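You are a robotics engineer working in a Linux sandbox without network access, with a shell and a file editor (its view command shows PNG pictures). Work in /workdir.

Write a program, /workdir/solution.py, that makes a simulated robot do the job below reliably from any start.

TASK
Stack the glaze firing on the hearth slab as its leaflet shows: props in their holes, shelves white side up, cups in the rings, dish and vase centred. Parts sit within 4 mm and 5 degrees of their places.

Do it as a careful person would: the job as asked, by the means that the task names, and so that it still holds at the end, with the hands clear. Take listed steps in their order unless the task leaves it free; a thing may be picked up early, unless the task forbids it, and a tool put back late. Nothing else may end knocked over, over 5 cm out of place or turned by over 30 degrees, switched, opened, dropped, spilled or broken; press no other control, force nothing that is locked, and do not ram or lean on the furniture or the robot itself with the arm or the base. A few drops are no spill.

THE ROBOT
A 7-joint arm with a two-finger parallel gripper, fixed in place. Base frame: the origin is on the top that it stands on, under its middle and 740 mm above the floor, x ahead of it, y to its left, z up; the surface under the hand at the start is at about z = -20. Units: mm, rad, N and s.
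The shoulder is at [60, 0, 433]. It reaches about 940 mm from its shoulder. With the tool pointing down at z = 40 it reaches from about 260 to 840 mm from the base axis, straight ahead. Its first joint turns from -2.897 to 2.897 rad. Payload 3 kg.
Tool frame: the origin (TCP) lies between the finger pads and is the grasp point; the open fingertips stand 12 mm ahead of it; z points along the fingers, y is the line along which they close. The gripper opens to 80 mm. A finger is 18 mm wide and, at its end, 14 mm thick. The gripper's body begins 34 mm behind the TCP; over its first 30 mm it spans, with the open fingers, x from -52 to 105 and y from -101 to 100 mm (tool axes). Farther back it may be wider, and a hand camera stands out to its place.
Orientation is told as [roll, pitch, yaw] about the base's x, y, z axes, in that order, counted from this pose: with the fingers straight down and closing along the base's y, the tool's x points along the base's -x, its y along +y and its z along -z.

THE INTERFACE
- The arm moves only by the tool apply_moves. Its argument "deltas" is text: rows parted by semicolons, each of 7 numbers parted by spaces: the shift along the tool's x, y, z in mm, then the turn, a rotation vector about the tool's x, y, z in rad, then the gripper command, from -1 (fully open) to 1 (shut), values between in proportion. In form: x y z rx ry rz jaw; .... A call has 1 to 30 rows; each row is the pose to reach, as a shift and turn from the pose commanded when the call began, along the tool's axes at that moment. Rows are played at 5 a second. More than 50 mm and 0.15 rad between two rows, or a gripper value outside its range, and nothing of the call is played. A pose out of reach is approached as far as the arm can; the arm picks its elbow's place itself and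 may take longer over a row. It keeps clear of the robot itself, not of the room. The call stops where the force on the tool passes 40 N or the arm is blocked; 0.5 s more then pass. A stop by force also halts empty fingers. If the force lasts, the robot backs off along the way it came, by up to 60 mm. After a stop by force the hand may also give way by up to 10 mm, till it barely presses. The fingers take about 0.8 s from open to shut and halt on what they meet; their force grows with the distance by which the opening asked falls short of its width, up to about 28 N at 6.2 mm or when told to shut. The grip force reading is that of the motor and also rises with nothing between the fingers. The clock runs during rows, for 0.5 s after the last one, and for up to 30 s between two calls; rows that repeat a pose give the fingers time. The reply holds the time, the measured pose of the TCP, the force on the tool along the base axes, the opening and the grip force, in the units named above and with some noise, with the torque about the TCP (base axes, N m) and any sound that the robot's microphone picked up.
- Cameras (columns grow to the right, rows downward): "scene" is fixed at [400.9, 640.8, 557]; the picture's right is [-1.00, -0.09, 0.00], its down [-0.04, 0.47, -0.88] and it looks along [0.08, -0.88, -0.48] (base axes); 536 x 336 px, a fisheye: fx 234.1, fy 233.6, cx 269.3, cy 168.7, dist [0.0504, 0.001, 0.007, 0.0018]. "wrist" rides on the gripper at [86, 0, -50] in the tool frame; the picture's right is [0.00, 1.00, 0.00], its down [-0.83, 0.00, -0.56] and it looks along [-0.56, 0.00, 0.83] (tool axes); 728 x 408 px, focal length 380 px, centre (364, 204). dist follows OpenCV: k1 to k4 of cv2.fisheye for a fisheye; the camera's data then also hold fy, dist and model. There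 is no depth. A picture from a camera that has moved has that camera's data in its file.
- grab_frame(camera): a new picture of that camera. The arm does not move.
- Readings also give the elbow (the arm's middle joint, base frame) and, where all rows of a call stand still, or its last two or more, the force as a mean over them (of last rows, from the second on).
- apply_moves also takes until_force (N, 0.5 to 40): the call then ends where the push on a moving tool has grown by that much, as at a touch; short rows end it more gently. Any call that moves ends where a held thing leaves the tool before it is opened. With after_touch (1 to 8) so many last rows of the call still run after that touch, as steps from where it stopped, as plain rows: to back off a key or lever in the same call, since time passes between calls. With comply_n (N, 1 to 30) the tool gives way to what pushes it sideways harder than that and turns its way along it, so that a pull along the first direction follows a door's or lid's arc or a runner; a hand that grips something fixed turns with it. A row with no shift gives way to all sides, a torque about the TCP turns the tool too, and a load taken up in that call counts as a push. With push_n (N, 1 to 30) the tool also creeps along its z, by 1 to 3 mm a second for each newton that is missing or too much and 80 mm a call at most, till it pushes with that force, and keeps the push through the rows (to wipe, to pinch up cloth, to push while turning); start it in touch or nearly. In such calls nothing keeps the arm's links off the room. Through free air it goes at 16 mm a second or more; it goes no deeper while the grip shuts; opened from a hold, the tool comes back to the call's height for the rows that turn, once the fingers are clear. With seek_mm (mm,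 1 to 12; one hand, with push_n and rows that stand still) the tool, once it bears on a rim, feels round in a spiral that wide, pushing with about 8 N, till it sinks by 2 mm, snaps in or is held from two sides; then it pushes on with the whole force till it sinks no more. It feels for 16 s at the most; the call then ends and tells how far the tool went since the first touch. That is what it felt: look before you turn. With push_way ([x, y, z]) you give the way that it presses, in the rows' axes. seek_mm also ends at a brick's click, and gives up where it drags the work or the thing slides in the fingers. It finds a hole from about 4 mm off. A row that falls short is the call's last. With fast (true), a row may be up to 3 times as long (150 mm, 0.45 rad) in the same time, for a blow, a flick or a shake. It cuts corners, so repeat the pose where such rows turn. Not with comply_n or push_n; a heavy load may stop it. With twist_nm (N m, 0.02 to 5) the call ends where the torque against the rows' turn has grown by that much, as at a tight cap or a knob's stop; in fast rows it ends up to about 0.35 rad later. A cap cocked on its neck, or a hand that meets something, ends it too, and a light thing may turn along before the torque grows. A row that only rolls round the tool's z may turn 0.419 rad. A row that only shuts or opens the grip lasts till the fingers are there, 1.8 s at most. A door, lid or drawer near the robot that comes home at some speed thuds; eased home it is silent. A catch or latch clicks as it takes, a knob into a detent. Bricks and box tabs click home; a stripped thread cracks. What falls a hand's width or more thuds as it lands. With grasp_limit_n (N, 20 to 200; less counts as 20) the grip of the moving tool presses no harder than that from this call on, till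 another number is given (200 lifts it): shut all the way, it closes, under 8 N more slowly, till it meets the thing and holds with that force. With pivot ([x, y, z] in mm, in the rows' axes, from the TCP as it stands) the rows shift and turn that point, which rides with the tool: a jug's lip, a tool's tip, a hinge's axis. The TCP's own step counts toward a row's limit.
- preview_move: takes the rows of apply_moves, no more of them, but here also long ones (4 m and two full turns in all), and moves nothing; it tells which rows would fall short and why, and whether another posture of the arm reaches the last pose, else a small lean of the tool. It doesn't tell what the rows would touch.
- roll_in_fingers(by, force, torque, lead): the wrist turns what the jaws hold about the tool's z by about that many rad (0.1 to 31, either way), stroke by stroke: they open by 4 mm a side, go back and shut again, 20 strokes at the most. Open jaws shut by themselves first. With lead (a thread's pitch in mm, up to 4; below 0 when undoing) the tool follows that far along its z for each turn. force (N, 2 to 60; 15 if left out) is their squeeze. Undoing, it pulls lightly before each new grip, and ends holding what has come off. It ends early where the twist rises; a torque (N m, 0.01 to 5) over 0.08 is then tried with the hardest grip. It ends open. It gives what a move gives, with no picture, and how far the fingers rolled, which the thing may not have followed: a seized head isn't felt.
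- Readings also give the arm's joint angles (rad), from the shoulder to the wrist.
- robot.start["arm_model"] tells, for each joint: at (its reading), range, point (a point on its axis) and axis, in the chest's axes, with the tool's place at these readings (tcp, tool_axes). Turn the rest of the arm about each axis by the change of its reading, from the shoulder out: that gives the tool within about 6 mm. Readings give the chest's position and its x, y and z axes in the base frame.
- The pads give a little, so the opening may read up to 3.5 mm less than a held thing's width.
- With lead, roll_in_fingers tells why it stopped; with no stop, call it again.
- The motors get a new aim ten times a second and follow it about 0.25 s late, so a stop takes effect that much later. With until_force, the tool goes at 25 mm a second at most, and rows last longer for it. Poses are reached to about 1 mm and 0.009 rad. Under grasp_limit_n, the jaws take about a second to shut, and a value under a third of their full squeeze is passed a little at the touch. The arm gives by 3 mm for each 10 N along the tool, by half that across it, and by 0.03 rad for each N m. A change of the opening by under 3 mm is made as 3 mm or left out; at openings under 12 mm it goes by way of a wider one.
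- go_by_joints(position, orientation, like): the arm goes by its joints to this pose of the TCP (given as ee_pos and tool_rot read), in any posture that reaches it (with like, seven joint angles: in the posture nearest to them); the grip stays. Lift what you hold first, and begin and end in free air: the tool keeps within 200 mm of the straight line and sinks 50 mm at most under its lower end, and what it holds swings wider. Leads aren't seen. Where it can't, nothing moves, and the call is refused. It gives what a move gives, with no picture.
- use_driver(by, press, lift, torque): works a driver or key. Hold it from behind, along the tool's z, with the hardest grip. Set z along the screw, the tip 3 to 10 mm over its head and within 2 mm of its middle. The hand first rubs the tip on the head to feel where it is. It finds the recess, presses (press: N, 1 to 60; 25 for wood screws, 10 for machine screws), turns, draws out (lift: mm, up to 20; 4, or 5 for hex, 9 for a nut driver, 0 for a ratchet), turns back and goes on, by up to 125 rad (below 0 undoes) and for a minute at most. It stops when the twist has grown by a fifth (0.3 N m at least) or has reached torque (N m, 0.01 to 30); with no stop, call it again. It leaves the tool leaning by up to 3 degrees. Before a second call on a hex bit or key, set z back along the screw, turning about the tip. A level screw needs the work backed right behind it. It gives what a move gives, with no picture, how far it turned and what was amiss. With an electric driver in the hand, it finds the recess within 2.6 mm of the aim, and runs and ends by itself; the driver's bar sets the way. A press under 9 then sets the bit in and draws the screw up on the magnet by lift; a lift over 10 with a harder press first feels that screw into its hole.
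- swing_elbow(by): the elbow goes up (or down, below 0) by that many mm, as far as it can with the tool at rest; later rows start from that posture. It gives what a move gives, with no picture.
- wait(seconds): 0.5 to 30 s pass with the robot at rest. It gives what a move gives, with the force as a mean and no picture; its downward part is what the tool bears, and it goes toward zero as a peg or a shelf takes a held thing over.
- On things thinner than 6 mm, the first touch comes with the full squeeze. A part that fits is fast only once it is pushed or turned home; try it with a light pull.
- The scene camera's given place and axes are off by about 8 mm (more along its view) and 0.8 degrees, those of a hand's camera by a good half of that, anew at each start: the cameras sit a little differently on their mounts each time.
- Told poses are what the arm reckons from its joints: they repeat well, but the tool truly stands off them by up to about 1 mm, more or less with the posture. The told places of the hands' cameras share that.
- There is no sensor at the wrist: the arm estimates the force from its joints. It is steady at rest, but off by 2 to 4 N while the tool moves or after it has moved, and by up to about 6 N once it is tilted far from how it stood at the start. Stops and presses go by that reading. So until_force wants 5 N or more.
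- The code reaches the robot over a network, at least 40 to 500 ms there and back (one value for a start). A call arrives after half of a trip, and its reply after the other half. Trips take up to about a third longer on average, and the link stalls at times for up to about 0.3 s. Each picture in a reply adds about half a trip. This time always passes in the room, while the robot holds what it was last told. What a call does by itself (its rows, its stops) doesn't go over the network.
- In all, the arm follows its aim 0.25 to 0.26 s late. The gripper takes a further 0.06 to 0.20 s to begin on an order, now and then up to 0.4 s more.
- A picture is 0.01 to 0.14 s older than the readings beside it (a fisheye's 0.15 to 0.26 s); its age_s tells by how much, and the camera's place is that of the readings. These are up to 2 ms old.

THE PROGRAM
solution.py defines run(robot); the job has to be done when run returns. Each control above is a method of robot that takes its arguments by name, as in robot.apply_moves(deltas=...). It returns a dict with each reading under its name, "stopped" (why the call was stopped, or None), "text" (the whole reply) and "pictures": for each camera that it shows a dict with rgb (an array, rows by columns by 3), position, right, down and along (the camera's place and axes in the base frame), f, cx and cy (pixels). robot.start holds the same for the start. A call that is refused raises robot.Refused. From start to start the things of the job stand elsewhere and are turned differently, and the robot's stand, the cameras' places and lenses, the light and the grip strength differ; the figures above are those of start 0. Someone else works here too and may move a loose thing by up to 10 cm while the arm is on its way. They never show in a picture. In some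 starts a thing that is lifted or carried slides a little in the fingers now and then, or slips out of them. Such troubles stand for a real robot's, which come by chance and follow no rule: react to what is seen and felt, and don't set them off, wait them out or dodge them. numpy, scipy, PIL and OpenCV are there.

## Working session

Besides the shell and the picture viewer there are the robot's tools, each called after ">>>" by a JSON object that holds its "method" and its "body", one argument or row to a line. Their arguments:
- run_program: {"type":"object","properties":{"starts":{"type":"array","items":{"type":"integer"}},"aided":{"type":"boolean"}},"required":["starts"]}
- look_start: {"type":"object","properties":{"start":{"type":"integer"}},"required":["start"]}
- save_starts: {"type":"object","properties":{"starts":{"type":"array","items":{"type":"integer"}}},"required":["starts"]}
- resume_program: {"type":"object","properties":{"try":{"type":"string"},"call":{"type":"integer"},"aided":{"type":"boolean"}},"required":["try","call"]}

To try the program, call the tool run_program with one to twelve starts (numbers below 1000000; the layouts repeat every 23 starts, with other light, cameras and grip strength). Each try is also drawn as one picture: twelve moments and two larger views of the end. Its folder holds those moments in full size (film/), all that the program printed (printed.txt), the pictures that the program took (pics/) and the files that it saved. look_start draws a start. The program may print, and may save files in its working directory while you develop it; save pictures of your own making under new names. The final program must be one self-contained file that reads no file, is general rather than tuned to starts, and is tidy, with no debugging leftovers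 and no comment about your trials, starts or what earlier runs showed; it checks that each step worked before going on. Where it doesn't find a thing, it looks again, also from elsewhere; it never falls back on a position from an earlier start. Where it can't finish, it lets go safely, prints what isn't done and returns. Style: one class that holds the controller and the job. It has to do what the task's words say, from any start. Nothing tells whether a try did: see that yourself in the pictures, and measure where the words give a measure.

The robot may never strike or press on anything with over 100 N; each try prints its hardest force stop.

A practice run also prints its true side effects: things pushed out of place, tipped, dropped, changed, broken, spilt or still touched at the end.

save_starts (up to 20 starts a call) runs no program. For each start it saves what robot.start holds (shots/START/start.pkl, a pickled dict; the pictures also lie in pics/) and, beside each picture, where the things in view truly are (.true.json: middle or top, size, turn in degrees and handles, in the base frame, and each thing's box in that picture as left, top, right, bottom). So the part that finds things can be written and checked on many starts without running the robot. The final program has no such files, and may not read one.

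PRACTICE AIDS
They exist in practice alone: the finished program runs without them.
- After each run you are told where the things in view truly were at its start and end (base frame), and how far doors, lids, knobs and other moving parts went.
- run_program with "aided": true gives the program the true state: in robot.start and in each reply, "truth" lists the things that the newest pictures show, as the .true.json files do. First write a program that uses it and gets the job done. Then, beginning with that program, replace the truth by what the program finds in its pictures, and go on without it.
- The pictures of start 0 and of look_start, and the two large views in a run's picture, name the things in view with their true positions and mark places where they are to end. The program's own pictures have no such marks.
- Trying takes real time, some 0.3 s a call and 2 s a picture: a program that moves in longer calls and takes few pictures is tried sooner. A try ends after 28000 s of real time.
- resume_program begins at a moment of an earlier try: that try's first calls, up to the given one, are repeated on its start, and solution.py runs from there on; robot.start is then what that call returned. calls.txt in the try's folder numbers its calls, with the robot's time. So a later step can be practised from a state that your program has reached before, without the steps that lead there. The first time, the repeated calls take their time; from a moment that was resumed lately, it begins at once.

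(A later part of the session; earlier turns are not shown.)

View /workdir/runs/026_start96/film.png

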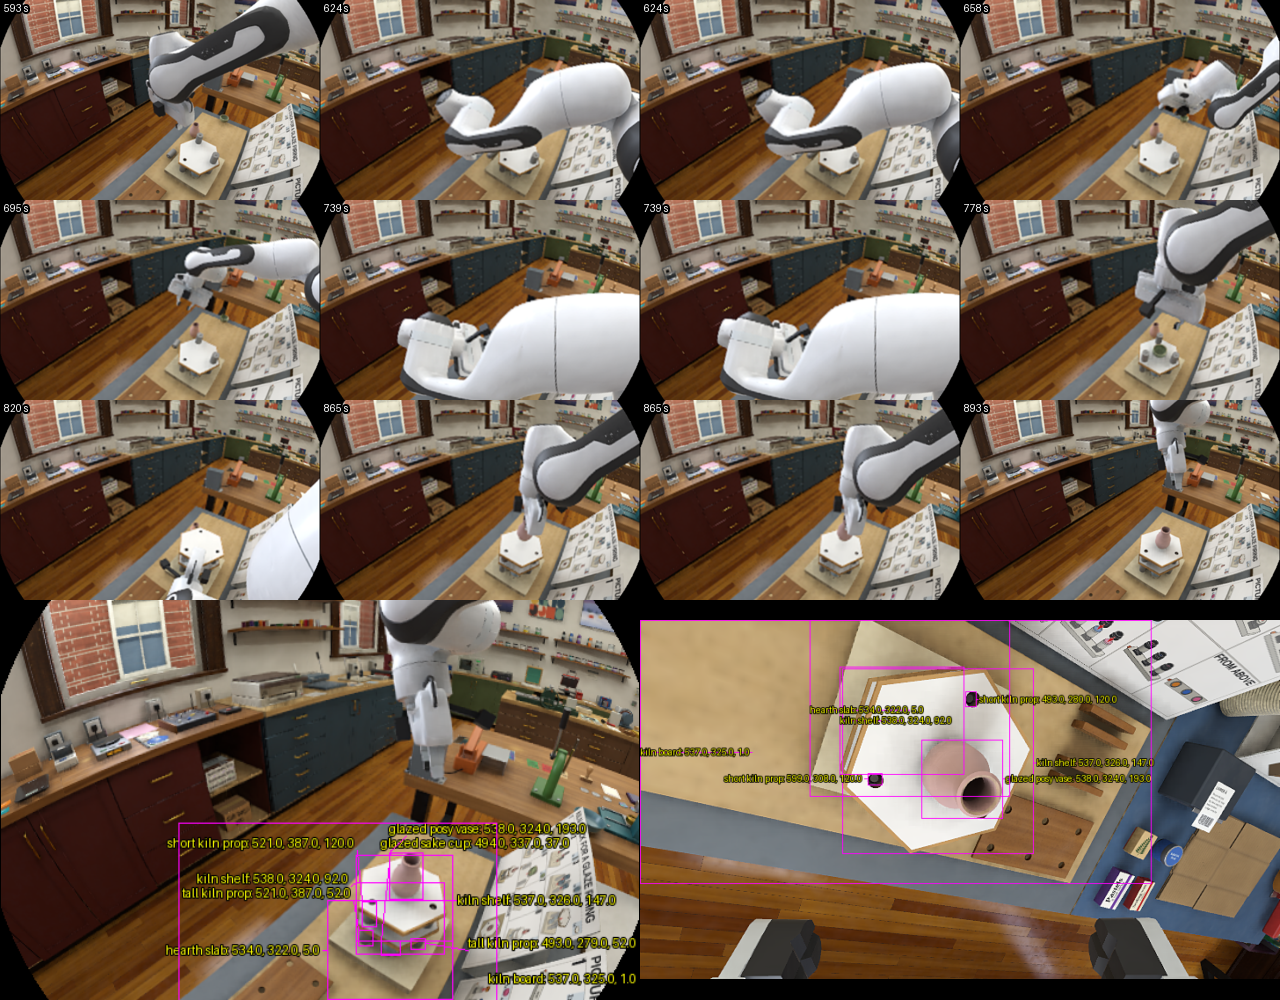

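```bash
cd /workdir; cat mk.sh; wc -l src/*; ./mk.sh; awk 'length>120{print FILENAME": "FNR": "length}' src/*
```

```text
#!/bin/sh
cd /workdir; cat src/p0_head.py src/p1_geom.py src/p2_vision.py src/p2b_find.py src/p3_plan.py src/p4_ctrl.py ${@:-src/p5_run.py} > solution.py; python3 -c "import solution"
   22 src/p0_head.py
  300 src/p1_geom.py
  266 src/p2_vision.py
  338 src/p2b_find.py
  407 src/p3_plan.py
  550 src/p4_ctrl.py
    2 src/p5_run.py
 1885 total
src/p3_plan.py: 340: 122
```

```bash
cd /workdir; cat src/p0_head* src/p1_geom*
```

```text
"""Stacks a glaze firing on the hearth slab, in the order that its leaflet shows.

The hand camera is calibrated on the slab's rings and holes, and the parts are found by
fitting their outlines to several pictures. Every grasp and set-down is planned against a
model of the arm and the bench, and is looked at again before the job goes on.

Units are mm and rad. A pose is a position and a matrix whose columns are its axes. The
board's frame has x along the board towards the shelf racks and y towards the leaflet.
"""
import contextlib
import functools
import itertools
from types import SimpleNamespace as Record

import cv2
import numpy as np
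from scipy import ndimage
from scipy.spatial.transform import Rotation

UP = np.array([0.0, 0.0, 1.0])
DEG = np.pi / 180

# ---------------------------------------------------------------- geometry


def norm(v):
    return np.sqrt(np.einsum("...i,...i", v, v))


def unit(v):
    return v / np.maximum(norm(v), 1e-9)[..., None]


def rot(axis, angle):
    """Rotation matrices about the x, y or z axis (0, 1, 2)."""
    c, s = np.cos(angle), np.sin(angle)
    i, j = (axis + 1) % 3, (axis + 2) % 3
    R = np.zeros(np.shape(angle) + (3, 3))
    R[..., axis, axis] = 1
    R[..., i, i], R[..., j, j], R[..., j, i], R[..., i, j] = c, c, s, -s
    return R


def turn(vector):
    return Rotation.from_rotvec(vector).as_matrix()


def turn_of(R):
    return Rotation.from_matrix(R).as_rotvec()


def frame_along(axis):
    """Axes whose z is the given direction and whose x is level."""
    z = unit(np.asarray(axis, float))
    x = unit(np.cross(UP, z)) if abs(z[2]) < 0.99999 else np.array([1.0, 0, 0])
    x = unit(x - z * (x @ z))
    return np.column_stack([x, np.cross(z, x), z])


def heading(angle):
    return np.stack([np.cos(angle), np.sin(angle), np.zeros(np.shape(angle))], -1)


def tilt_of(axis):
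    return np.arccos(np.clip(axis[..., 2], -1, 1))


def body(kind, pos, R, **more):
    return Record(kind=kind, pos=np.array(pos, float), R=np.array(R, float), **more)


def to_world(frame, points):
    return np.asarray(points, float) @ frame.R.T + frame.pos


def to_local(frame, points):
    return (np.asarray(points, float) - frame.pos) @ frame.R


def carried(frame, thing):
    """A thing given in a frame's axes, in the axes that this frame is given in."""
    return body(thing.kind, to_world(frame, thing.pos), frame.R @ thing.R)


def relative(frame, thing):
    return body(thing.kind, to_local(frame, thing.pos), frame.R.T @ thing.R)


def shifted(pose, by):
    return body(pose.kind, pose.pos + by, pose.R)


def backed(tool, by):
    return shifted(tool, -by * tool.R[..., 2])


def inverse(pose, kind):
    return body(kind, -pose.pos @ pose.R, pose.R.T)


# ---------------------------------------------------------------- the kit and its bench

TABLE_Z, BOARD_Z, HOLDER_Z, SLAB_Z = -20.0, -8.0, -2.0, 17.0
SLAB_CORNERS = np.array([(100, 105, 0), (-100, 105, 0), (-100, -95, 0), (100, -95, 0)], float)
PEG, BARE_FOOT = 4.0, 9.0
HOLE_RADIUS, RING_RADIUS = 7.0, 22.1
SHELF_FLAT, COAT_FLAT, SHELF_HALF, SHELF_HOLE = 79.7, 76.5, 5.13, 6.3
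HOLES = 64.0 * heading(np.radians([90, 210, 330]))
RINGS = 46.0 * heading(np.radians([30, 150, 270]))
RACK_X, RACK_YS, RACK_TILT = 285.0, (48.0, 133.0), 80 * DEG


def prop_profile(length):
    return [(0, 0), (3.5, 0), (6, PEG), (13.5, PEG), (13.5, length - PEG), (6, length - PEG),
            (3.5, length), (0, length)]


def centred(profile):
    profile = np.array(profile, float)
    return profile - [0, profile[:, 1].max() / 2]


# The round parts as (radius, height) from the middle of the foot over the rim, about their middle.
PROFILES = {
    "tall": centred(prop_profile(78)),
    "short": centred(prop_profile(53)),
    "cup": centred([(0, 0), (15.5, 0), (19.4, BARE_FOOT), (21.2, 13.3), (22.4, 39.4), (21.2, 41), (18.7, 41),
                    (17.5, 39.4), (17, 30)]),
    "dish": centred([(0, 0), (18.3, 0), (27.0, 12), (28.7, 29.4), (25.5, 30), (24.1, 29.2), (23, 20)]),
    "vase": centred([(0, 0), (18.2, 0), (27.1, 18.5), (26.5, 40.7), (15.3, 65.5), (17.4, 81.3), (14, 82),
                     (12.4, 81.3), (11.5, 72)]),
}
RIMS = {"tall": (3, 4), "short": (3, 4), "cup": (1, 2, 7), "dish": (5,), "vase": (7,)}
PROPS = ("tall", "short")
HALF = {kind: profile[:, 1].max() for kind, profile in PROFILES.items()}
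COUNTS = {"tall": 3, "short": 3, "cup": 3, "dish": 1, "vase": 1, "shelf": 2}


def radius_at(kind, height):
    """The outer radius of a round part at a height along its axis."""
    profile = PROFILES[kind]
    wall = profile[1:np.argmax(profile[:, 1]) + 1]
    return np.interp(height, wall[:, 1] + 1e-6 * np.arange(len(wall)), wall[:, 0])


def block(frame, low, high, name="furniture"):
    low, high = np.array(low, float), np.array(high, float)
    return body("block", to_world(frame, (low + high) / 2), frame.R, half=(high - low) / 2, name=name)


def furniture(board, slab):
    """The slab and all that stands fixed on and beside the bench, as blocks."""
    leaflet = body("frame", to_world(board, [0, 186, TABLE_Z]), board.R @ rot(0, -30 * DEG))
    return [
        block(board, [-456, -252, -200], [1200, 420, TABLE_Z], "table"),
        block(board, [-400, -160, -60], [400, 160, BOARD_Z], "board"),
        block(board, [165, -150, -60], [375, -30, HOLDER_Z], "holder"),
        block(slab, SLAB_CORNERS[2] - 80 * UP, SLAB_CORNERS[0], "slab"),
        *[block(board, [RACK_X - 50, y - 33, -60], [RACK_X + 50, y + 6, 22], "rack") for y in RACK_YS],
        block(leaflet, [-435, 0, 0], [435, 30, 308], "leaflet"),
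        block(board, [498, -190, -60], [700, 0, 8], "boxes"),
        block(board, [500, 45, -60], [700, 180, 58], "feeder"),
        block(board, [520, 180, -60], [1200, 420, 130], "twine"),
        block(board, [-1500, -300, -200], [-520, 1200, 400], "workbench"),
    ]


def distance(thing, points):
    """The signed distance from points to a block, a shelf or a round part."""
    p = to_local(thing, points)
    if thing.kind == "block":
        d = np.abs(p) - thing.half
        return norm(np.maximum(d, 0)) + np.minimum(np.maximum(np.maximum(d[..., 0], d[..., 1]), d[..., 2]), 0)
    x, y, z = np.abs(p[..., 0]), np.abs(p[..., 1]), p[..., 2]
    if thing.kind == "shelf":
        out, over = np.maximum(x, 0.5 * x + 0.866 * y) - SHELF_FLAT, np.abs(z) - SHELF_HALF
    elif thing.kind in PROPS:
        peg = np.hypot(np.maximum(np.hypot(x, y) - 4, 0), np.maximum(np.abs(z) - HALF[thing.kind], 0))
        out, over = np.hypot(x, y) - 13.5, np.abs(z) - HALF[thing.kind] + PEG
        return np.minimum(peg, np.hypot(np.maximum(out, 0), np.maximum(over, 0))
                          + np.minimum(np.maximum(out, over), 0))
    else:
        out, over = np.hypot(x, y) - radius_at(thing.kind, z), np.abs(z) - HALF[thing.kind]
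    return np.hypot(np.maximum(out, 0), np.maximum(over, 0)) + np.minimum(np.maximum(out, over), 0)


def skin(thing):
    """Points that cover a part's surface."""
    if thing.kind == "shelf":
        corners = SHELF_FLAT / 0.866 * heading((30 + 60 * np.arange(7)) * DEG)
        rim = np.concatenate([np.linspace(a, b, 7)[:-1] for a, b in zip(corners, corners[1:])])
        local = np.concatenate([rim + SHELF_HALF * UP, rim - SHELF_HALF * UP, rim[::2] * 0.65, rim[::6] * 0.3])
    else:
        half = HALF[thing.kind] - (PEG if thing.kind in PROPS else 0)
        circle = heading(np.arange(12) * 30 * DEG)
        heights = np.linspace(0.01 - half, half - 0.01, int(half / 8) + 2)
        local = np.concatenate([circle * radius_at(thing.kind, h) + h * UP for h in heights]
                               + [np.outer([-1, 1], UP) * HALF[thing.kind]])
    return to_world(thing, local)


# ---------------------------------------------------------------- the arm

SHOULDER = np.array([60.0, 0.0, 433.0])
UPPER_ARM, FOREARM, WRIST = np.array([[82.5, 0, 316], [-82.5, 0, 384], [-88, 0, 207]])
JOINT_LOW = np.array([-2.0, -1.2, -2.8, 0.16, -2.8, -0.52, -3.58])
JOINT_HIGH = np.array([2.8, 1.67, 2.8, 2.9, 2.8, 3.05, 2.02])
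STRETCHED = 0.56
TOOL_DOWN = np.diag([-1.0, 1.0, -1.0])
CAMERA_AT = np.array([86.0, 0.0, -50.0])
CAMERA_AXES = rot(1, -34.25 * DEG) @ rot(2, 90 * DEG)


def balls(xs, ys, zs, radius):
    return [(x, y, z, radius) for x in xs for y in ys for z in zs]


# Balls (x, y, z, radius) that cover the links, each in its own frame, and the hand in the tool's.
LINK_BALLS = [np.array(link, float) for link in (
    balls([0], [0, 55], [0], 57) + [(-40, 25, -50, 58), (-82, 0, -100, 58), (-82, 0, -190, 60)],
    [(0, -55, 0, 57), (-40, -25, 45, 58), (-82, 0, 100, 58)],
    [(0, 0, -220, 58), (0, 25, -180, 52), (0, 70, -130, 40), (0, 85, -70, 42), (0, 75, 0, 57)],
    [(0, 0, 0, 54), (-45, 0, 0, 52), (-88, 0, -35, 52), (-88, 0, 10, 50)])]
HAND_BALLS = np.array(
    balls([-9, 9], np.linspace(-91, 91, 14), [-44], 10) + balls([-12, 12], np.linspace(-87, 87, 10), [-60], 14)
    + balls([-13, 13], np.linspace(-86, 86, 8), [-79], 16) + balls([0], [55, 75, 94], [-99], 12)
    + [(0, 0, -108, 36), (0, 0, -138, 48)] + balls([-24, 24], [-52, -78], [-123], 23)
    + balls([-40], [-7, 7], [-55, -76], 15) + [(95, 0, -63, 21), (70, 0, -78, 10), (48, 0, -88, 10)], float)
FINGER_BALLS = np.array([(x, y, z, 3) for x in (-6.5, 0, 6.5) for y, z in (
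    (3, 9), (11, 9), (3, -2), (13, 1), (16, -6), (20, -14), (23, -22), (23, -31), (5, -14))], float)


def chain(q):
    """The frames (origin, axes) of the upper arm, forearm, forearm's end, wrist and tool."""
    R3 = rot(2, q[..., 0]) @ rot(1, q[..., 1]) @ rot(2, q[..., 2])
    R4 = R3 @ rot(1, q[..., 3])
    R5 = R4 @ rot(2, q[..., 4])
    R6 = R5 @ rot(1, q[..., 5])
    elbow = SHOULDER + R3 @ UPPER_ARM
    wrist = elbow + R4 @ FOREARM
    return (elbow, R3), (elbow, R4), (wrist, R5), (wrist, R6), (wrist + R6 @ WRIST, R6 @ rot(2, q[..., 6]))


def tool_at(q):
    return body("tool", *chain(q)[-1])


def postures(tool):
    """The arm's postures that give a pose of the tool, one for each of many angles of the last joint."""
    q7 = np.linspace(JOINT_LOW[6], JOINT_HIGH[6], 140)
    R6 = tool.R @ rot(2, -q7)
    span = tool.pos - R6 @ WRIST - SHOULDER
    upper, fore = norm(UPPER_ARM), norm(FOREARM)
    bend = (norm(span) ** 2 - upper ** 2 - fore ** 2) / (2 * upper * fore)
    q4 = np.arccos(np.clip(bend, -1, 1)) + np.arctan2(82.5, 316) + np.arctan2(82.5, 384)
    in4, in6 = rot(1, -q4) @ UPPER_ARM + FOREARM, np.einsum("nji,nj->ni", R6, span)
    sine = -in6[:, 1] / in4[:, 0]
    ok = (np.abs(bend) < 1) & (np.abs(sine) < 1)
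    q7, R6, q4, in4, in6, sine = (a[ok] for a in (q7, R6, q4, in4, in6, sine))
    found = []
    for q5 in (np.arcsin(sine), np.pi - np.arcsin(sine)):
        q6 = np.arctan2(in4[:, 0] * np.cos(q5), in4[:, 2]) - np.arctan2(in6[:, 0], in6[:, 2])
        R3 = R6 @ rot(1, -q6) @ rot(2, -q5) @ rot(1, -q4)
        q1, q3 = np.arctan2(R3[:, 1, 2], R3[:, 0, 2]), np.arctan2(R3[:, 2, 1], -R3[:, 2, 0])
        q2 = tilt_of(R3[:, :, 2])
        found += [np.c_[q1, q2, q3, q4, q5, q6, q7], np.c_[q1 + np.pi, -q2, q3 + np.pi, q4, q5, q6, q7]]
    middle = (JOINT_LOW + JOINT_HIGH) / 2
    q = (np.vstack(found) - middle + np.pi) % (2 * np.pi) - np.pi + middle
    return q[within_limits(q) & (np.abs(q[:, 2]) < 1.9)]


def within_limits(q):
    return ((q > JOINT_LOW) & (q < JOINT_HIGH)).all(-1)


def follow(q, tool):
    """The posture that the least joint motion from q gives for a nearby pose, or None."""
    for _ in range(25):
        (elbow, R3), (_, R4), (wrist, R5), _, (tcp, R) = chain(q)
        miss = np.r_[tool.pos - tcp, 200 * turn_of(tool.R @ R.T)]
        if norm(miss) < 0.05:
            return q if within_limits(q) else None
        axes = np.array([UP, heading(q[0] + np.pi / 2), R3[:, 2], R3[:, 1], R4[:, 2], R5[:, 1], R[:, 2]])
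        pivots = np.array([SHOULDER, SHOULDER, SHOULDER, elbow, wrist, wrist, tcp])
        J = np.hstack([np.cross(axes, tcp - pivots), 200 * axes]).T
        step = J.T @ np.linalg.solve(J @ J.T + 4 * np.eye(6), miss)
        q = q + step * min(1, 0.15 / np.abs(step).max())
    return None


def hand_balls(opening, load=None):
    """The balls of the hand and its fingers, with the surface of a load given in the tool's axes."""
    finger = FINGER_BALLS + [0, opening / 2, 0, 0]
    parts = [HAND_BALLS, finger, finger * [1, -1, 1, 1]]
    if load is not None:
        parts.append(np.pad(skin(load), ((0, 0), (0, 1))))
    return np.vstack(parts)


def gap(pos, R, cover, obstacles):
    """For each of many poses, how far its balls keep from the obstacles (60 mm at the most)."""
    points = pos[..., None, :] + cover[:, :3] @ np.swapaxes(R, -1, -2)
    shape = points.shape[:-2]
    points = points.reshape(-1, len(cover), 3)
    middles = points.mean(1)
    extent = (norm(cover[:, :3] - cover[:, :3].mean(0)) + cover[:, 3]).max()
    least = np.full(len(points), 60.0)
    for thing in obstacles:
        near = distance(thing, middles) - extent < least
        if near.any():
            least[near] = np.minimum(least[near], (distance(thing, points[near]) - cover[:, 3]).min(1))
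    return least.reshape(shape)


def arm_gap(q, obstacles):
    return np.min([gap(o, R, cover, obstacles) for (o, R), cover in zip(chain(q), LINK_BALLS)], 0)


def told_axes(picture):
    """The tool's axes that go with those of a hand camera's picture."""
    axes = np.column_stack([picture["right"], picture["down"], picture["along"]])
    return Rotation.from_matrix(axes @ CAMERA_AXES.T).as_matrix()
```

```bash
cd /workdir; cat src/p3_plan.py
```

```text
# ---------------------------------------------------------------- grasps and ways

GRIP_DEPTHS = {"tall": (14, 22, 32), "short": (13, 20), "cup": (16, 10, 5, 25, 33), "dish": (6, 10), "vase": (7, 50)}
SLACK, STAND_OFF = 13.0, 70.0


def gripping(point, along, closing, short_by=0.0):
    return body("tool", point - short_by * along, np.column_stack([np.cross(closing, along), closing, along]))


@functools.lru_cache(None)
def grips(kind):
    """The ways to hold a part, best first: the tool in the part's axes, the width held and a cost."""
    found = []
    if kind == "shelf":
        corners = SHELF_FLAT / 0.866 * heading(np.arange(30, 360, 60) * DEG)
        for angle, side in itertools.product(np.radians([128, 135, 143, 150, 158, 165, 172, 180]), (1, -1)):
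            edge = SHELF_FLAT / np.cos((angle + 30 * DEG) % (60 * DEG) - 30 * DEG)
            tool = gripping((edge - 22) * heading(angle), -heading(angle), side * UP)
            rays = to_local(tool, corners) - CAMERA_AT
            corner_shows = (unit(rays[np.argmin(norm(rays))]) @ CAMERA_AXES[:, 2]) > np.cos(21 * DEG)
            found.append(Record(tool=tool, width=2 * SHELF_HALF, cost=2 * abs(angle - 160 * DEG) + 2.2 * ~corner_shows))
        return sorted(found, key=lambda grip: grip.cost)
    part = body(kind, np.zeros(3), np.eye(3))
    pad = np.array([(x, 0, z) for x in np.linspace(-9, 9, 7) for z in np.linspace(-9, 12, 15)])
    for depth, lean, short_by, side in itertools.product(
            GRIP_DEPTHS[kind], np.radians(np.arange(0, 141, 10)), (0, 4, 7, 9), (1, -1)):
        if kind == "cup" and depth > HALF[kind] and lean < 95 * DEG:
            continue
        if short_by > 7 and (kind not in PROPS or abs(lean - 80 * DEG) > 25 * DEG):
            continue
        along = -np.array([np.sin(lean), 0, np.cos(lean)])
        tool = gripping((HALF[kind] - depth) * UP, along, np.array([0.0, side, 0]), short_by)
        x, _, z = to_world(tool, pad).T
        width = 2 * np.sqrt(np.max((radius_at(kind, z) ** 2 - x ** 2) * (z < HALF[kind])))
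        ways = backed(tool, np.linspace(0, 40, 6)[:, None])
        if gap(ways.pos, ways.R, hand_balls(width + SLACK), [part]).min() > 3:
            spare = depth - short_by * np.cos(lean) - PEG * (kind in PROPS)
            cost = 0.8 * lean + 0.02 * short_by ** 2 * np.sin(lean) + 0.12 * max(8 - spare, 0) + 0.01 * short_by
            if spare > -1:
                found.append(Record(tool=tool, width=width, cost=cost + 3 * (short_by > 7)))
    if kind in PROPS:  # end to end, by the shoulders beside its pegs
        found.append(Record(tool=gripping(np.zeros(3), heading(0), UP, 19), width=2 * (HALF[kind] - PEG), cost=6.0))
    return sorted(found, key=lambda grip: grip.cost)


def turned_copies(thing, both_ends=False, degrees=10):
    """The poses in which a part looks the same."""
    turns = rot(2, np.arange(0, 360, 120 if thing.kind == "shelf" else degrees) * DEG)
    if both_ends and thing.kind in PROPS:
        turns = np.concatenate([turns, rot(0, np.pi) @ turns])
    return body(thing.kind, np.tile(thing.pos, (len(turns), 1)), thing.R @ turns)


def tools_on(copies, grip):
    return body("tool", copies.pos + copies.R @ grip.tool.pos, copies.R @ grip.tool.R)


def tipped_shelves(goal, grip, tip):
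    """A shelf's poses with its far hole on the peg and the held side raised, as the wide hand may need."""
    poses = []
    for R in turned_copies(goal).R:
        near = unit(R @ grip.tool.pos)
        pivot = min(to_world(goal, HOLES - SHELF_HALF * UP), key=lambda hole: hole @ near) - 13.5 * near
        tipping = turn(np.cross(near, UP) * tip)
        poses.append((pivot + tipping @ (goal.pos - pivot), tipping @ R))
    return body("shelf", *zip(*poses))


def way_out(part, obstacles):
    """The shift that lifts a part off its place, as nearly straight up as its neighbours allow."""
    if part.kind == "shelf":
        normal = part.R[:, 2]
        return 70 * unit(UP - normal * normal[2]) if abs(normal[2]) < 0.7 else 45 * UP
    ways = np.vstack([UP] + [unit(UP + k * heading(np.arange(12) * 30 * DEG)) for k in (0.4, 1.0)])
    steps = np.array([10, 25, 40, 55])[:, None, None]
    gaps = gap(steps * ways, np.eye(3), np.pad(skin(part), ((0, 0), (0, 1))), obstacles)
    return 55 * ways[np.argmax(np.minimum(gaps / [[4], [8], [10], [10]], 1).min(0) + 1.2 * ways[:, 2])]


def crowding(tools, width, opening, lift, obstacles, least):
    """A cost for how near the hand comes to things as it backs off open or lifts shut; inf at a touch."""
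    back = backed(tools, np.array([0, 15, 32, 50, STAND_OFF])[:, None, None])
    up = shifted(tools, np.array([0.3, 0.65, 1])[:, None, None] * lift)
    cost = 0
    for fixed, ample in ((True, 6.0), (False, 11.0)):
        things = [thing for thing in obstacles if (thing.kind == "block") == fixed]
        room = np.minimum(gap(back.pos, tools.R, hand_balls(opening), things).min(0),
                          gap(up.pos, tools.R, hand_balls(width), things).min(0))
        cost = cost + np.where(room < least, np.inf, 3 * (np.maximum(ample - room, 0) / (ample - 2)) ** 2)
    return cost


def strain(q):
    """A cost for postures near a joint's end, at full stretch or with the elbow far aside."""
    room = np.minimum(q - JOINT_LOW, JOINT_HIGH - q)
    return ((np.maximum(0.3 - room, 0) ** 2).sum(-1) * 12 + 8 * np.maximum(0.95 - q[..., 3], 0) ** 2
            + 0.5 * q[..., 2] ** 2 + 3 * np.maximum(0.3 - q[..., 1], 0) * np.abs(q[..., 2]))


def ranked_postures(tool, near, obstacles):
    """The postures for a pose that keep the arm clear, and their costs, best first."""
    q = postures(tool)
    q = q[q[:, 3] > STRETCHED]
    if not len(q):
        return q, np.zeros(0)
    room = arm_gap(q, obstacles)
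    cost = strain(q) + 0.2 * norm(q - near) + 2 * (np.maximum(30 - room, 0) / 24) ** 2
    order = [i for i in np.argsort(cost) if room[i] > 6]
    return q[order], cost[order]


def best_stand(copies, grip, opening, lift, near, obstacles, limit, extra=0.0, least=2.0):
    """The cheapest way for the hand to be at one of a part's poses, with its postures there."""
    tools = tools_on(copies, grip)
    flange = norm(tools.pos - WRIST[2] * tools.R[..., 2] - SHOULDER)
    costs = extra + 0.6 * tilt_of(-tools.R[..., 2]) ** 2 * (copies.kind != "shelf")
    chosen = np.flatnonzero((tools.R[:, 2, 2] < 0.1) & (flange < 806) & (costs < limit))
    if len(chosen):
        chosen = chosen[gap(tools.pos[chosen], tools.R[chosen], hand_balls(opening), obstacles) >= least]
    if not len(chosen):
        return None
    tools = body("tool", tools.pos[chosen], tools.R[chosen])
    costs = costs[chosen] + crowding(tools, grip.width, opening, lift, obstacles, least)
    best = None
    for i in np.argsort(costs):
        if costs[i] >= limit:
            break
        tool = body("tool", tools.pos[i], tools.R[i])
        for q, cost in list(zip(*ranked_postures(tool, near, obstacles)))[:12:4]:
            if costs[i] + cost >= limit:
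                break
            ends = [follow(q, backed(tool, STAND_OFF)), follow(q, shifted(tool, lift))]
            if all(end is not None for end in ends) and arm_gap(np.array(ends), obstacles).min() > 6:
                limit = costs[i] + cost
                best = Record(tool=tool, q=q, q_back=ends[0], q_up=ends[1], lift=lift, opening=opening,
                              cost=limit, part=body(copies.kind, copies.pos[chosen[i]], copies.R[chosen[i]]))
    return best


def plan_take(part, grip, lift, near, obstacles, limit=np.inf):
    if part.kind == "shelf":
        return plan_put(part, grip, near, obstacles, limit)
    return best_stand(turned_copies(part, both_ends=True), grip, grip.width + SLACK, lift, near, obstacles, limit)


def boxed_in(part, near, obstacles, limit=13.0):
    """Whether no grip gets at a part with the usual room to spare."""
    lift = way_out(part, obstacles)
    return not any(plan_take(part, grip, lift, near, obstacles, limit - grip.cost) for grip in grips(part.kind))


def ways_to_take(part, near, obstacles, limit=13.0):
    """The grips that get at a round part and the hand's stands for them, best first; tight ones if no other does."""
    lift = way_out(part, obstacles)
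    takes = [(grip, plan_take(part, grip, lift, near, obstacles, limit - grip.cost)) for grip in grips(part.kind)]
    if not any(take for _, take in takes):
        copies = turned_copies(part, both_ends=True, degrees=3)
        takes = [(grip, best_stand(copies, grip, grip.width + 6, lift, near, obstacles, limit, least=0.7))
                 for grip in grips(part.kind)]
    return sorted((entry for entry in takes if entry[1]), key=lambda entry: entry[0].cost + entry[1].cost)


def plan_put(goal, grip, near, obstacles, limit=np.inf):
    if goal.kind != "shelf":
        return best_stand(turned_copies(goal), grip, grip.width + 10, 45 * UP, near, obstacles, limit)
    if goal.R[2, 2] < 0.99:
        obstacles = [thing for thing in obstacles if thing.kind != "block" or thing.name != "rack"]
        return best_stand(turned_copies(goal), grip, grip.width + SLACK, way_out(goal, []), near, obstacles, limit)
    best = None
    for tip in np.radians([0, 2, 4, 6, 7.5, 9, 11]):
        opening = grip.width + 8 + 4 * SHELF_FLAT * np.sin(tip)
        best = best_stand(tipped_shelves(goal, grip, tip), grip, opening, 35 * UP, near, obstacles,
                          best.cost if best else limit, 14 * tip) or best
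    return best


def plan_move(part, goal, near, obstacles, limit=np.inf):
    """The cheapest grip with which a part can be both taken and set at a goal, or None."""
    lift, best = way_out(part, obstacles), None
    for grip in grips(part.kind):
        if grip.cost >= limit:
            break
        take = plan_take(part, grip, lift, near, obstacles, limit - grip.cost)
        put = take and plan_put(goal, grip, take.q, obstacles, limit - grip.cost - take.cost)
        if put:
            best = Record(part=part, goal=goal, grip=grip, take=take, put=put, cost=grip.cost + take.cost + put.cost)
            limit = best.cost - 0.15
    return best


def resting_places(kind, board, obstacles):
    """A round part's poses at the roomiest spots on the board: those standing, and those lying."""
    xs, ys = np.arange(-360, 361, 15.0), np.arange(-110, 111, 15.0)
    spots = to_world(board, np.stack(np.broadcast_arrays(xs, ys[:, None], BOARD_Z), -1).reshape(-1, 3))
    room = np.min([distance(thing, spots + 8 * UP) for thing in obstacles
                   if thing.kind != "block" or thing.name not in ("table", "board")], 0)
    merit = np.where(room > HALF[kind] + 12, np.minimum(room, 90) - 0.2 * norm(spots - SHOULDER), -np.inf)
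    yaws = np.arange(0, 360, 30) * DEG if kind != "dish" else []
    standing, lying = [], []
    while np.isfinite(merit.max()) and len(standing) < 6:
        spot = spots[merit.argmax()]
        merit[norm(spots - spot) < 80] = -np.inf
        standing.append(body(kind, spot + HALF[kind] * UP, np.eye(3)))
        lying += [body(kind, spot + PROFILES[kind][:, 0].max() * UP, frame_along(heading(yaw))) for yaw in yaws]
    return standing, lying


def onward_grips(kind, goals, near, obstacles):
    """The grips with which a part can be set at one of the goals, each with the cost of that."""
    found = []
    for grip in grips(kind):
        cost = 8.0
        for goal in goals:
            put = plan_put(goal, grip, near, obstacles, cost)
            cost = put.cost if put else cost
        if cost < 8:
            found.append((grip, grip.cost + cost))
    return sorted(found, key=lambda entry: entry[1])


def plan_detour(part, goals, board, near, obstacles, limit=26.0):
    """A move to a place on the board from which a part can go on to one of the goals, if any are given.

    The part is stood up if that serves. If not it is laid down: a prop for the goals, a pot for being stood up.
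    """
    takes, best = ways_to_take(part, near, obstacles), None
    if not takes:
        return None
    standing, lying = resting_places(part.kind, board, obstacles if goals else obstacles + [part])
    for poses, aims in (standing, goals), (lying, goals if part.kind in PROPS or not goals else standing[:3]):
        onwards = onward_grips(part.kind, aims, near, obstacles)
        for tried, pose in enumerate(poses):
            if best and best.cost < 6 + 0.2 * tried:
                return best
            if np.all(np.less(pose_error(part, pose), (25, 20 * DEG))):
                continue
            onward = np.inf if goals else 0.0
            spare = limit - takes[0][0].cost - takes[0][1].cost
            for grip, cost in onwards:
                take = plan_take(pose, grip, 55 * UP, near, obstacles, min(onward, spare) - cost)
                onward = take.cost + cost if take else onward
            for grip, take in takes if poses is standing else takes[:10]:
                put = plan_put(pose, grip, take.q, obstacles, limit - onward - grip.cost - take.cost)
                if put:
                    limit = onward + grip.cost + take.cost + put.cost
                    best = Record(part=part, goal=pose, grip=grip, take=take, put=put, cost=limit)
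        if best and part.kind not in PROPS:
            break
    return best


def in_the_way(goal, parts):
    """The loose parts that a part would meet as it comes down to a goal, or that a shelf there would bury."""
    if goal.kind == "shelf":
        return [part for part in parts if norm((part.pos - goal.pos)[:2]) < 105 and part.pos[2] > SLAB_Z]
    way = np.vstack([skin(goal), skin(goal) + 40 * UP])
    return [part for part in parts if distance(part, way).min() < 4]


def without(part, things):
    return [thing for thing in things if thing is not part]


def choose_move(goals, parts, fixed, board, near):
    """The next move of a part to one of the goals, by way of the board if need be, or None.

    Lying parts go first, since they leave the hand the least choice.
    """
    kind, options = goals[0].kind, []
    suited = sorted((part for part in parts if part.kind == kind),
                    key=lambda part: (abs(part.R[2, 2]) > 0.95, norm(part.pos - goals[0].pos)))
    for part in suited:
        obstacles, move = fixed + without(part, parts), None
        free = [goal for goal in goals if not in_the_way(goal, without(part, parts))]
        if not free or boxed_in(part, near, obstacles):
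            continue
        for goal in free:
            move = plan_move(part, goal, near, obstacles, move.cost - 0.3 if move else 12) or move
        if kind != "shelf" and (not move or move.cost > 7):
            move = plan_detour(part, free, board, near, obstacles, move.cost - 1.5 if move else 22) or move
        if move and move.take.cost < 2.5 and kind != "shelf":
            return move
        options += [move] if move else []
    return min(options, key=lambda move: move.take.cost + 0.5 * move.cost, default=None)


def make_room(goals, parts, fixed, board, near):
    """A move to the open board, for when none leads to the goals.

    First come parts that block the goals, then those that only a tight grasp can get out from between fixed things,
    then the neighbours of those that are wanted, and last the parts that box each other in.
    """
    wanted = [part for part in parts if part.kind == goals[0].kind]
    shelves = [part for part in parts if part.kind == "shelf"]
    apart = [min([np.inf] + [distance(part, other.pos) for part in without(other, wanted)]) for other in parts]
    neighbours = [parts[i] for i in np.argsort(apart) if apart[i] < 120]
    for part in itertools.chain(
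            (part for goal in goals for part in in_the_way(goal, parts)),
            (part for part in wanted if boxed_in(part, near, fixed + without(part, shelves))),
            (part for part in neighbours if not boxed_in(part, near, fixed + without(part, parts))),
            (part for part in wanted + neighbours if boxed_in(part, near, fixed + without(part, parts)))):
        move = part.kind != "shelf" and plan_detour(part, [], board, near, fixed + without(part, parts))
        if move:
            return move
    return None


def plan_push(part, near, obstacles):
    """A stroke of one open finger that shoves a part over its floor to where a grip gets at it, or None."""
    random, count, points, strokes = np.random.default_rng(0), 1500, skin(part), []
    R = turn(random.normal(0, 0.4, (count, 3)) * [1, 1, 0]) @ rot(2, random.uniform(0, 7, count)) @ TOOL_DOWN
    fingertips = 12 * R[..., 2] + random.choice([-47, 47], (count, 1)) * R[..., 1]
    hand = Record(tool=body("tool", np.zeros(3), np.eye(3)), width=80)
    bearings = np.arctan2(part.R[1, 2], part.R[0, 2]) + np.arange(8) * 45 * DEG
    for way, length in itertools.product(heading(bearings), (20, 35, 70)):
        path = np.outer(np.linspace(0, length, 6), way)
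        room = gap(path + 5 * UP, np.eye(3), np.pad(points, ((0, 0), (0, 1))), obstacles)
        if room.min() < min(room[0] - 0.5, 2) or np.ptp(ground(part.pos + path, obstacles)) > 1:
            continue
        behind = part.pos - (((part.pos - points) @ way).max() + 16) * way
        pos = np.r_[behind[:2], points[:, 2].min() + 8] - fingertips
        free = gap(pos, R, hand_balls(80), [part]) > 3
        stroke = best_stand(body("tool", pos[free], R[free]), hand, 80, (length + 8) * way, near, obstacles, 10)
        if stroke:
            rolling = abs(np.cross(way, part.R[:, 2])[2])
            strokes.append((stroke.cost + 0.02 * length + 3 * rolling, stroke, shifted(part, path[-1])))
    for _, stroke, end in sorted(strokes, key=lambda entry: entry[0]):
        if not boxed_in(end, near, obstacles):
            return Record(**{**vars(stroke), "part": part})
    return None


def choose_push(goals, parts, fixed, near):
    """A stroke that frees a boxed-in part which is wanted for the goals or blocks them, or None."""
    for part in parts:
        obstacles = fixed + without(part, parts)
        matters = part.kind == goals[0].kind or any(in_the_way(goal, [part]) for goal in goals)
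        stroke = matters and part.kind != "shelf" and boxed_in(part, near, obstacles) and plan_push(part, near, obstacles)
        if stroke:
            return stroke
    return None


def route(start, goal, cover, obstacles, ceiling):
    """Postures that lead by straight joint motions to a goal, soon rising over the ceiling; or None."""
    ends = np.array([start, goal])
    end_tools = tool_at(ends)

    def rooms(q, tools):
        return np.array([gap(tools.pos, tools.R, cover, obstacles), arm_gap(q, obstacles),
                         gap(tools.pos, tools.R, cover, [ceiling])])

    def clear(a, b, ease):
        q = np.linspace(a, b, int(np.abs(a - b).max() / 0.035) + 3)
        tools = tool_at(q)
        way = np.minimum(norm(tools.pos[:, None] - end_tools.pos), 300 * norm(q[:, None] - ends) - 3)
        wanted = (end_rooms[:, None] - 2 + np.array([0.12, 0.05, 0.3])[:, None, None] * way * ease).min(2)
        return (rooms(q, tools) > np.minimum(wanted, np.array([[28], [16], [10]]) * ease)).all()

    end_rooms = rooms(ends, end_tools)
    end_rooms -= 0.2 * np.abs(end_rooms)
    if clear(start, goal, 1.0):
        return [goal]
    random = np.random.default_rng(0)
    detours = [([0.5], [k]) for k in range(1, 9)] + [([0.08, 0.92], ks) for ks in itertools.product(range(9), repeat=2)]
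    detours.sort(key=lambda detour: np.mean(detour[1]) + 0.3 * len(detour[1]))
    for stray, (shares, lifts) in itertools.product((0, 0.1, 0.2, 0.35, 0.5), detours):
        vias = start + np.outer(shares, goal - start) + random.normal(0, stray, (len(shares), 7))
        vias[:, 1] -= 0.07 * np.array(lifts)
        way = [start, *vias, goal]
        if within_limits(vias).all() and all(clear(a, b, 1 - 1.5 * stray) for a, b in zip(way, way[1:])):
            return way[1:]
    return None


def viewpoints(target, direction, reach, wide, near, cover, obstacles):
    """Postures from which the camera sees a target about as asked, best first.

    The camera is to look along a direction from so far off, with the picture's long side
    along the direction `wide` if one is given.
    """
    random, count = np.random.default_rng(1), 2500
    spread = random.uniform(0.2, 1, (count, 1))
    ray = unit(unit(np.array(direction, float)) + random.normal(0, 0.3, (count, 3)) * spread)
    far = reach * np.exp(random.normal(0, 0.2, (count, 1)) * spread)
    side = random.normal(size=(count, 3))
    if wide is not None:
        side = 0.4 * spread * side + np.outer(random.choice([-1, 1], count), wide)
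    down = unit(np.cross(ray, side))
    aside = random.normal(0, 0.12, (count, 3)) * spread * [1, 1.5, 0]
    R = np.stack([np.cross(down, ray), down, ray], -1) @ turn(aside - [0.06, 0, 0]) @ CAMERA_AXES.T
    pos = target - far * ray - R @ CAMERA_AT
    costs = (4 * norm(ray - unit(np.array(direction, float))) + 3 * np.abs(np.log(far[:, 0] / reach))
             + 2 * norm(aside) + 0.5 * (1 + R[:, 2, 2]))
    if wide is not None:
        costs += 2 * np.abs(down @ wide)
    costs[(norm(pos - WRIST[2] * R[..., 2] - SHOULDER) > 795) | (gap(pos, R, cover, obstacles) < 25)] = np.inf
    found = []
    for i in np.argsort(costs)[:np.isfinite(costs).sum()]:
        q, cost = ranked_postures(body("tool", pos[i], R[i]), near, obstacles)
        if len(q):
            found.append((costs[i] + 0.6 * cost[0] + 0.15 * norm(q[0] - near), q[0]))
        if len(found) >= 25:
            break
    return [q for _, q in sorted(found, key=lambda entry: entry[0])]
```

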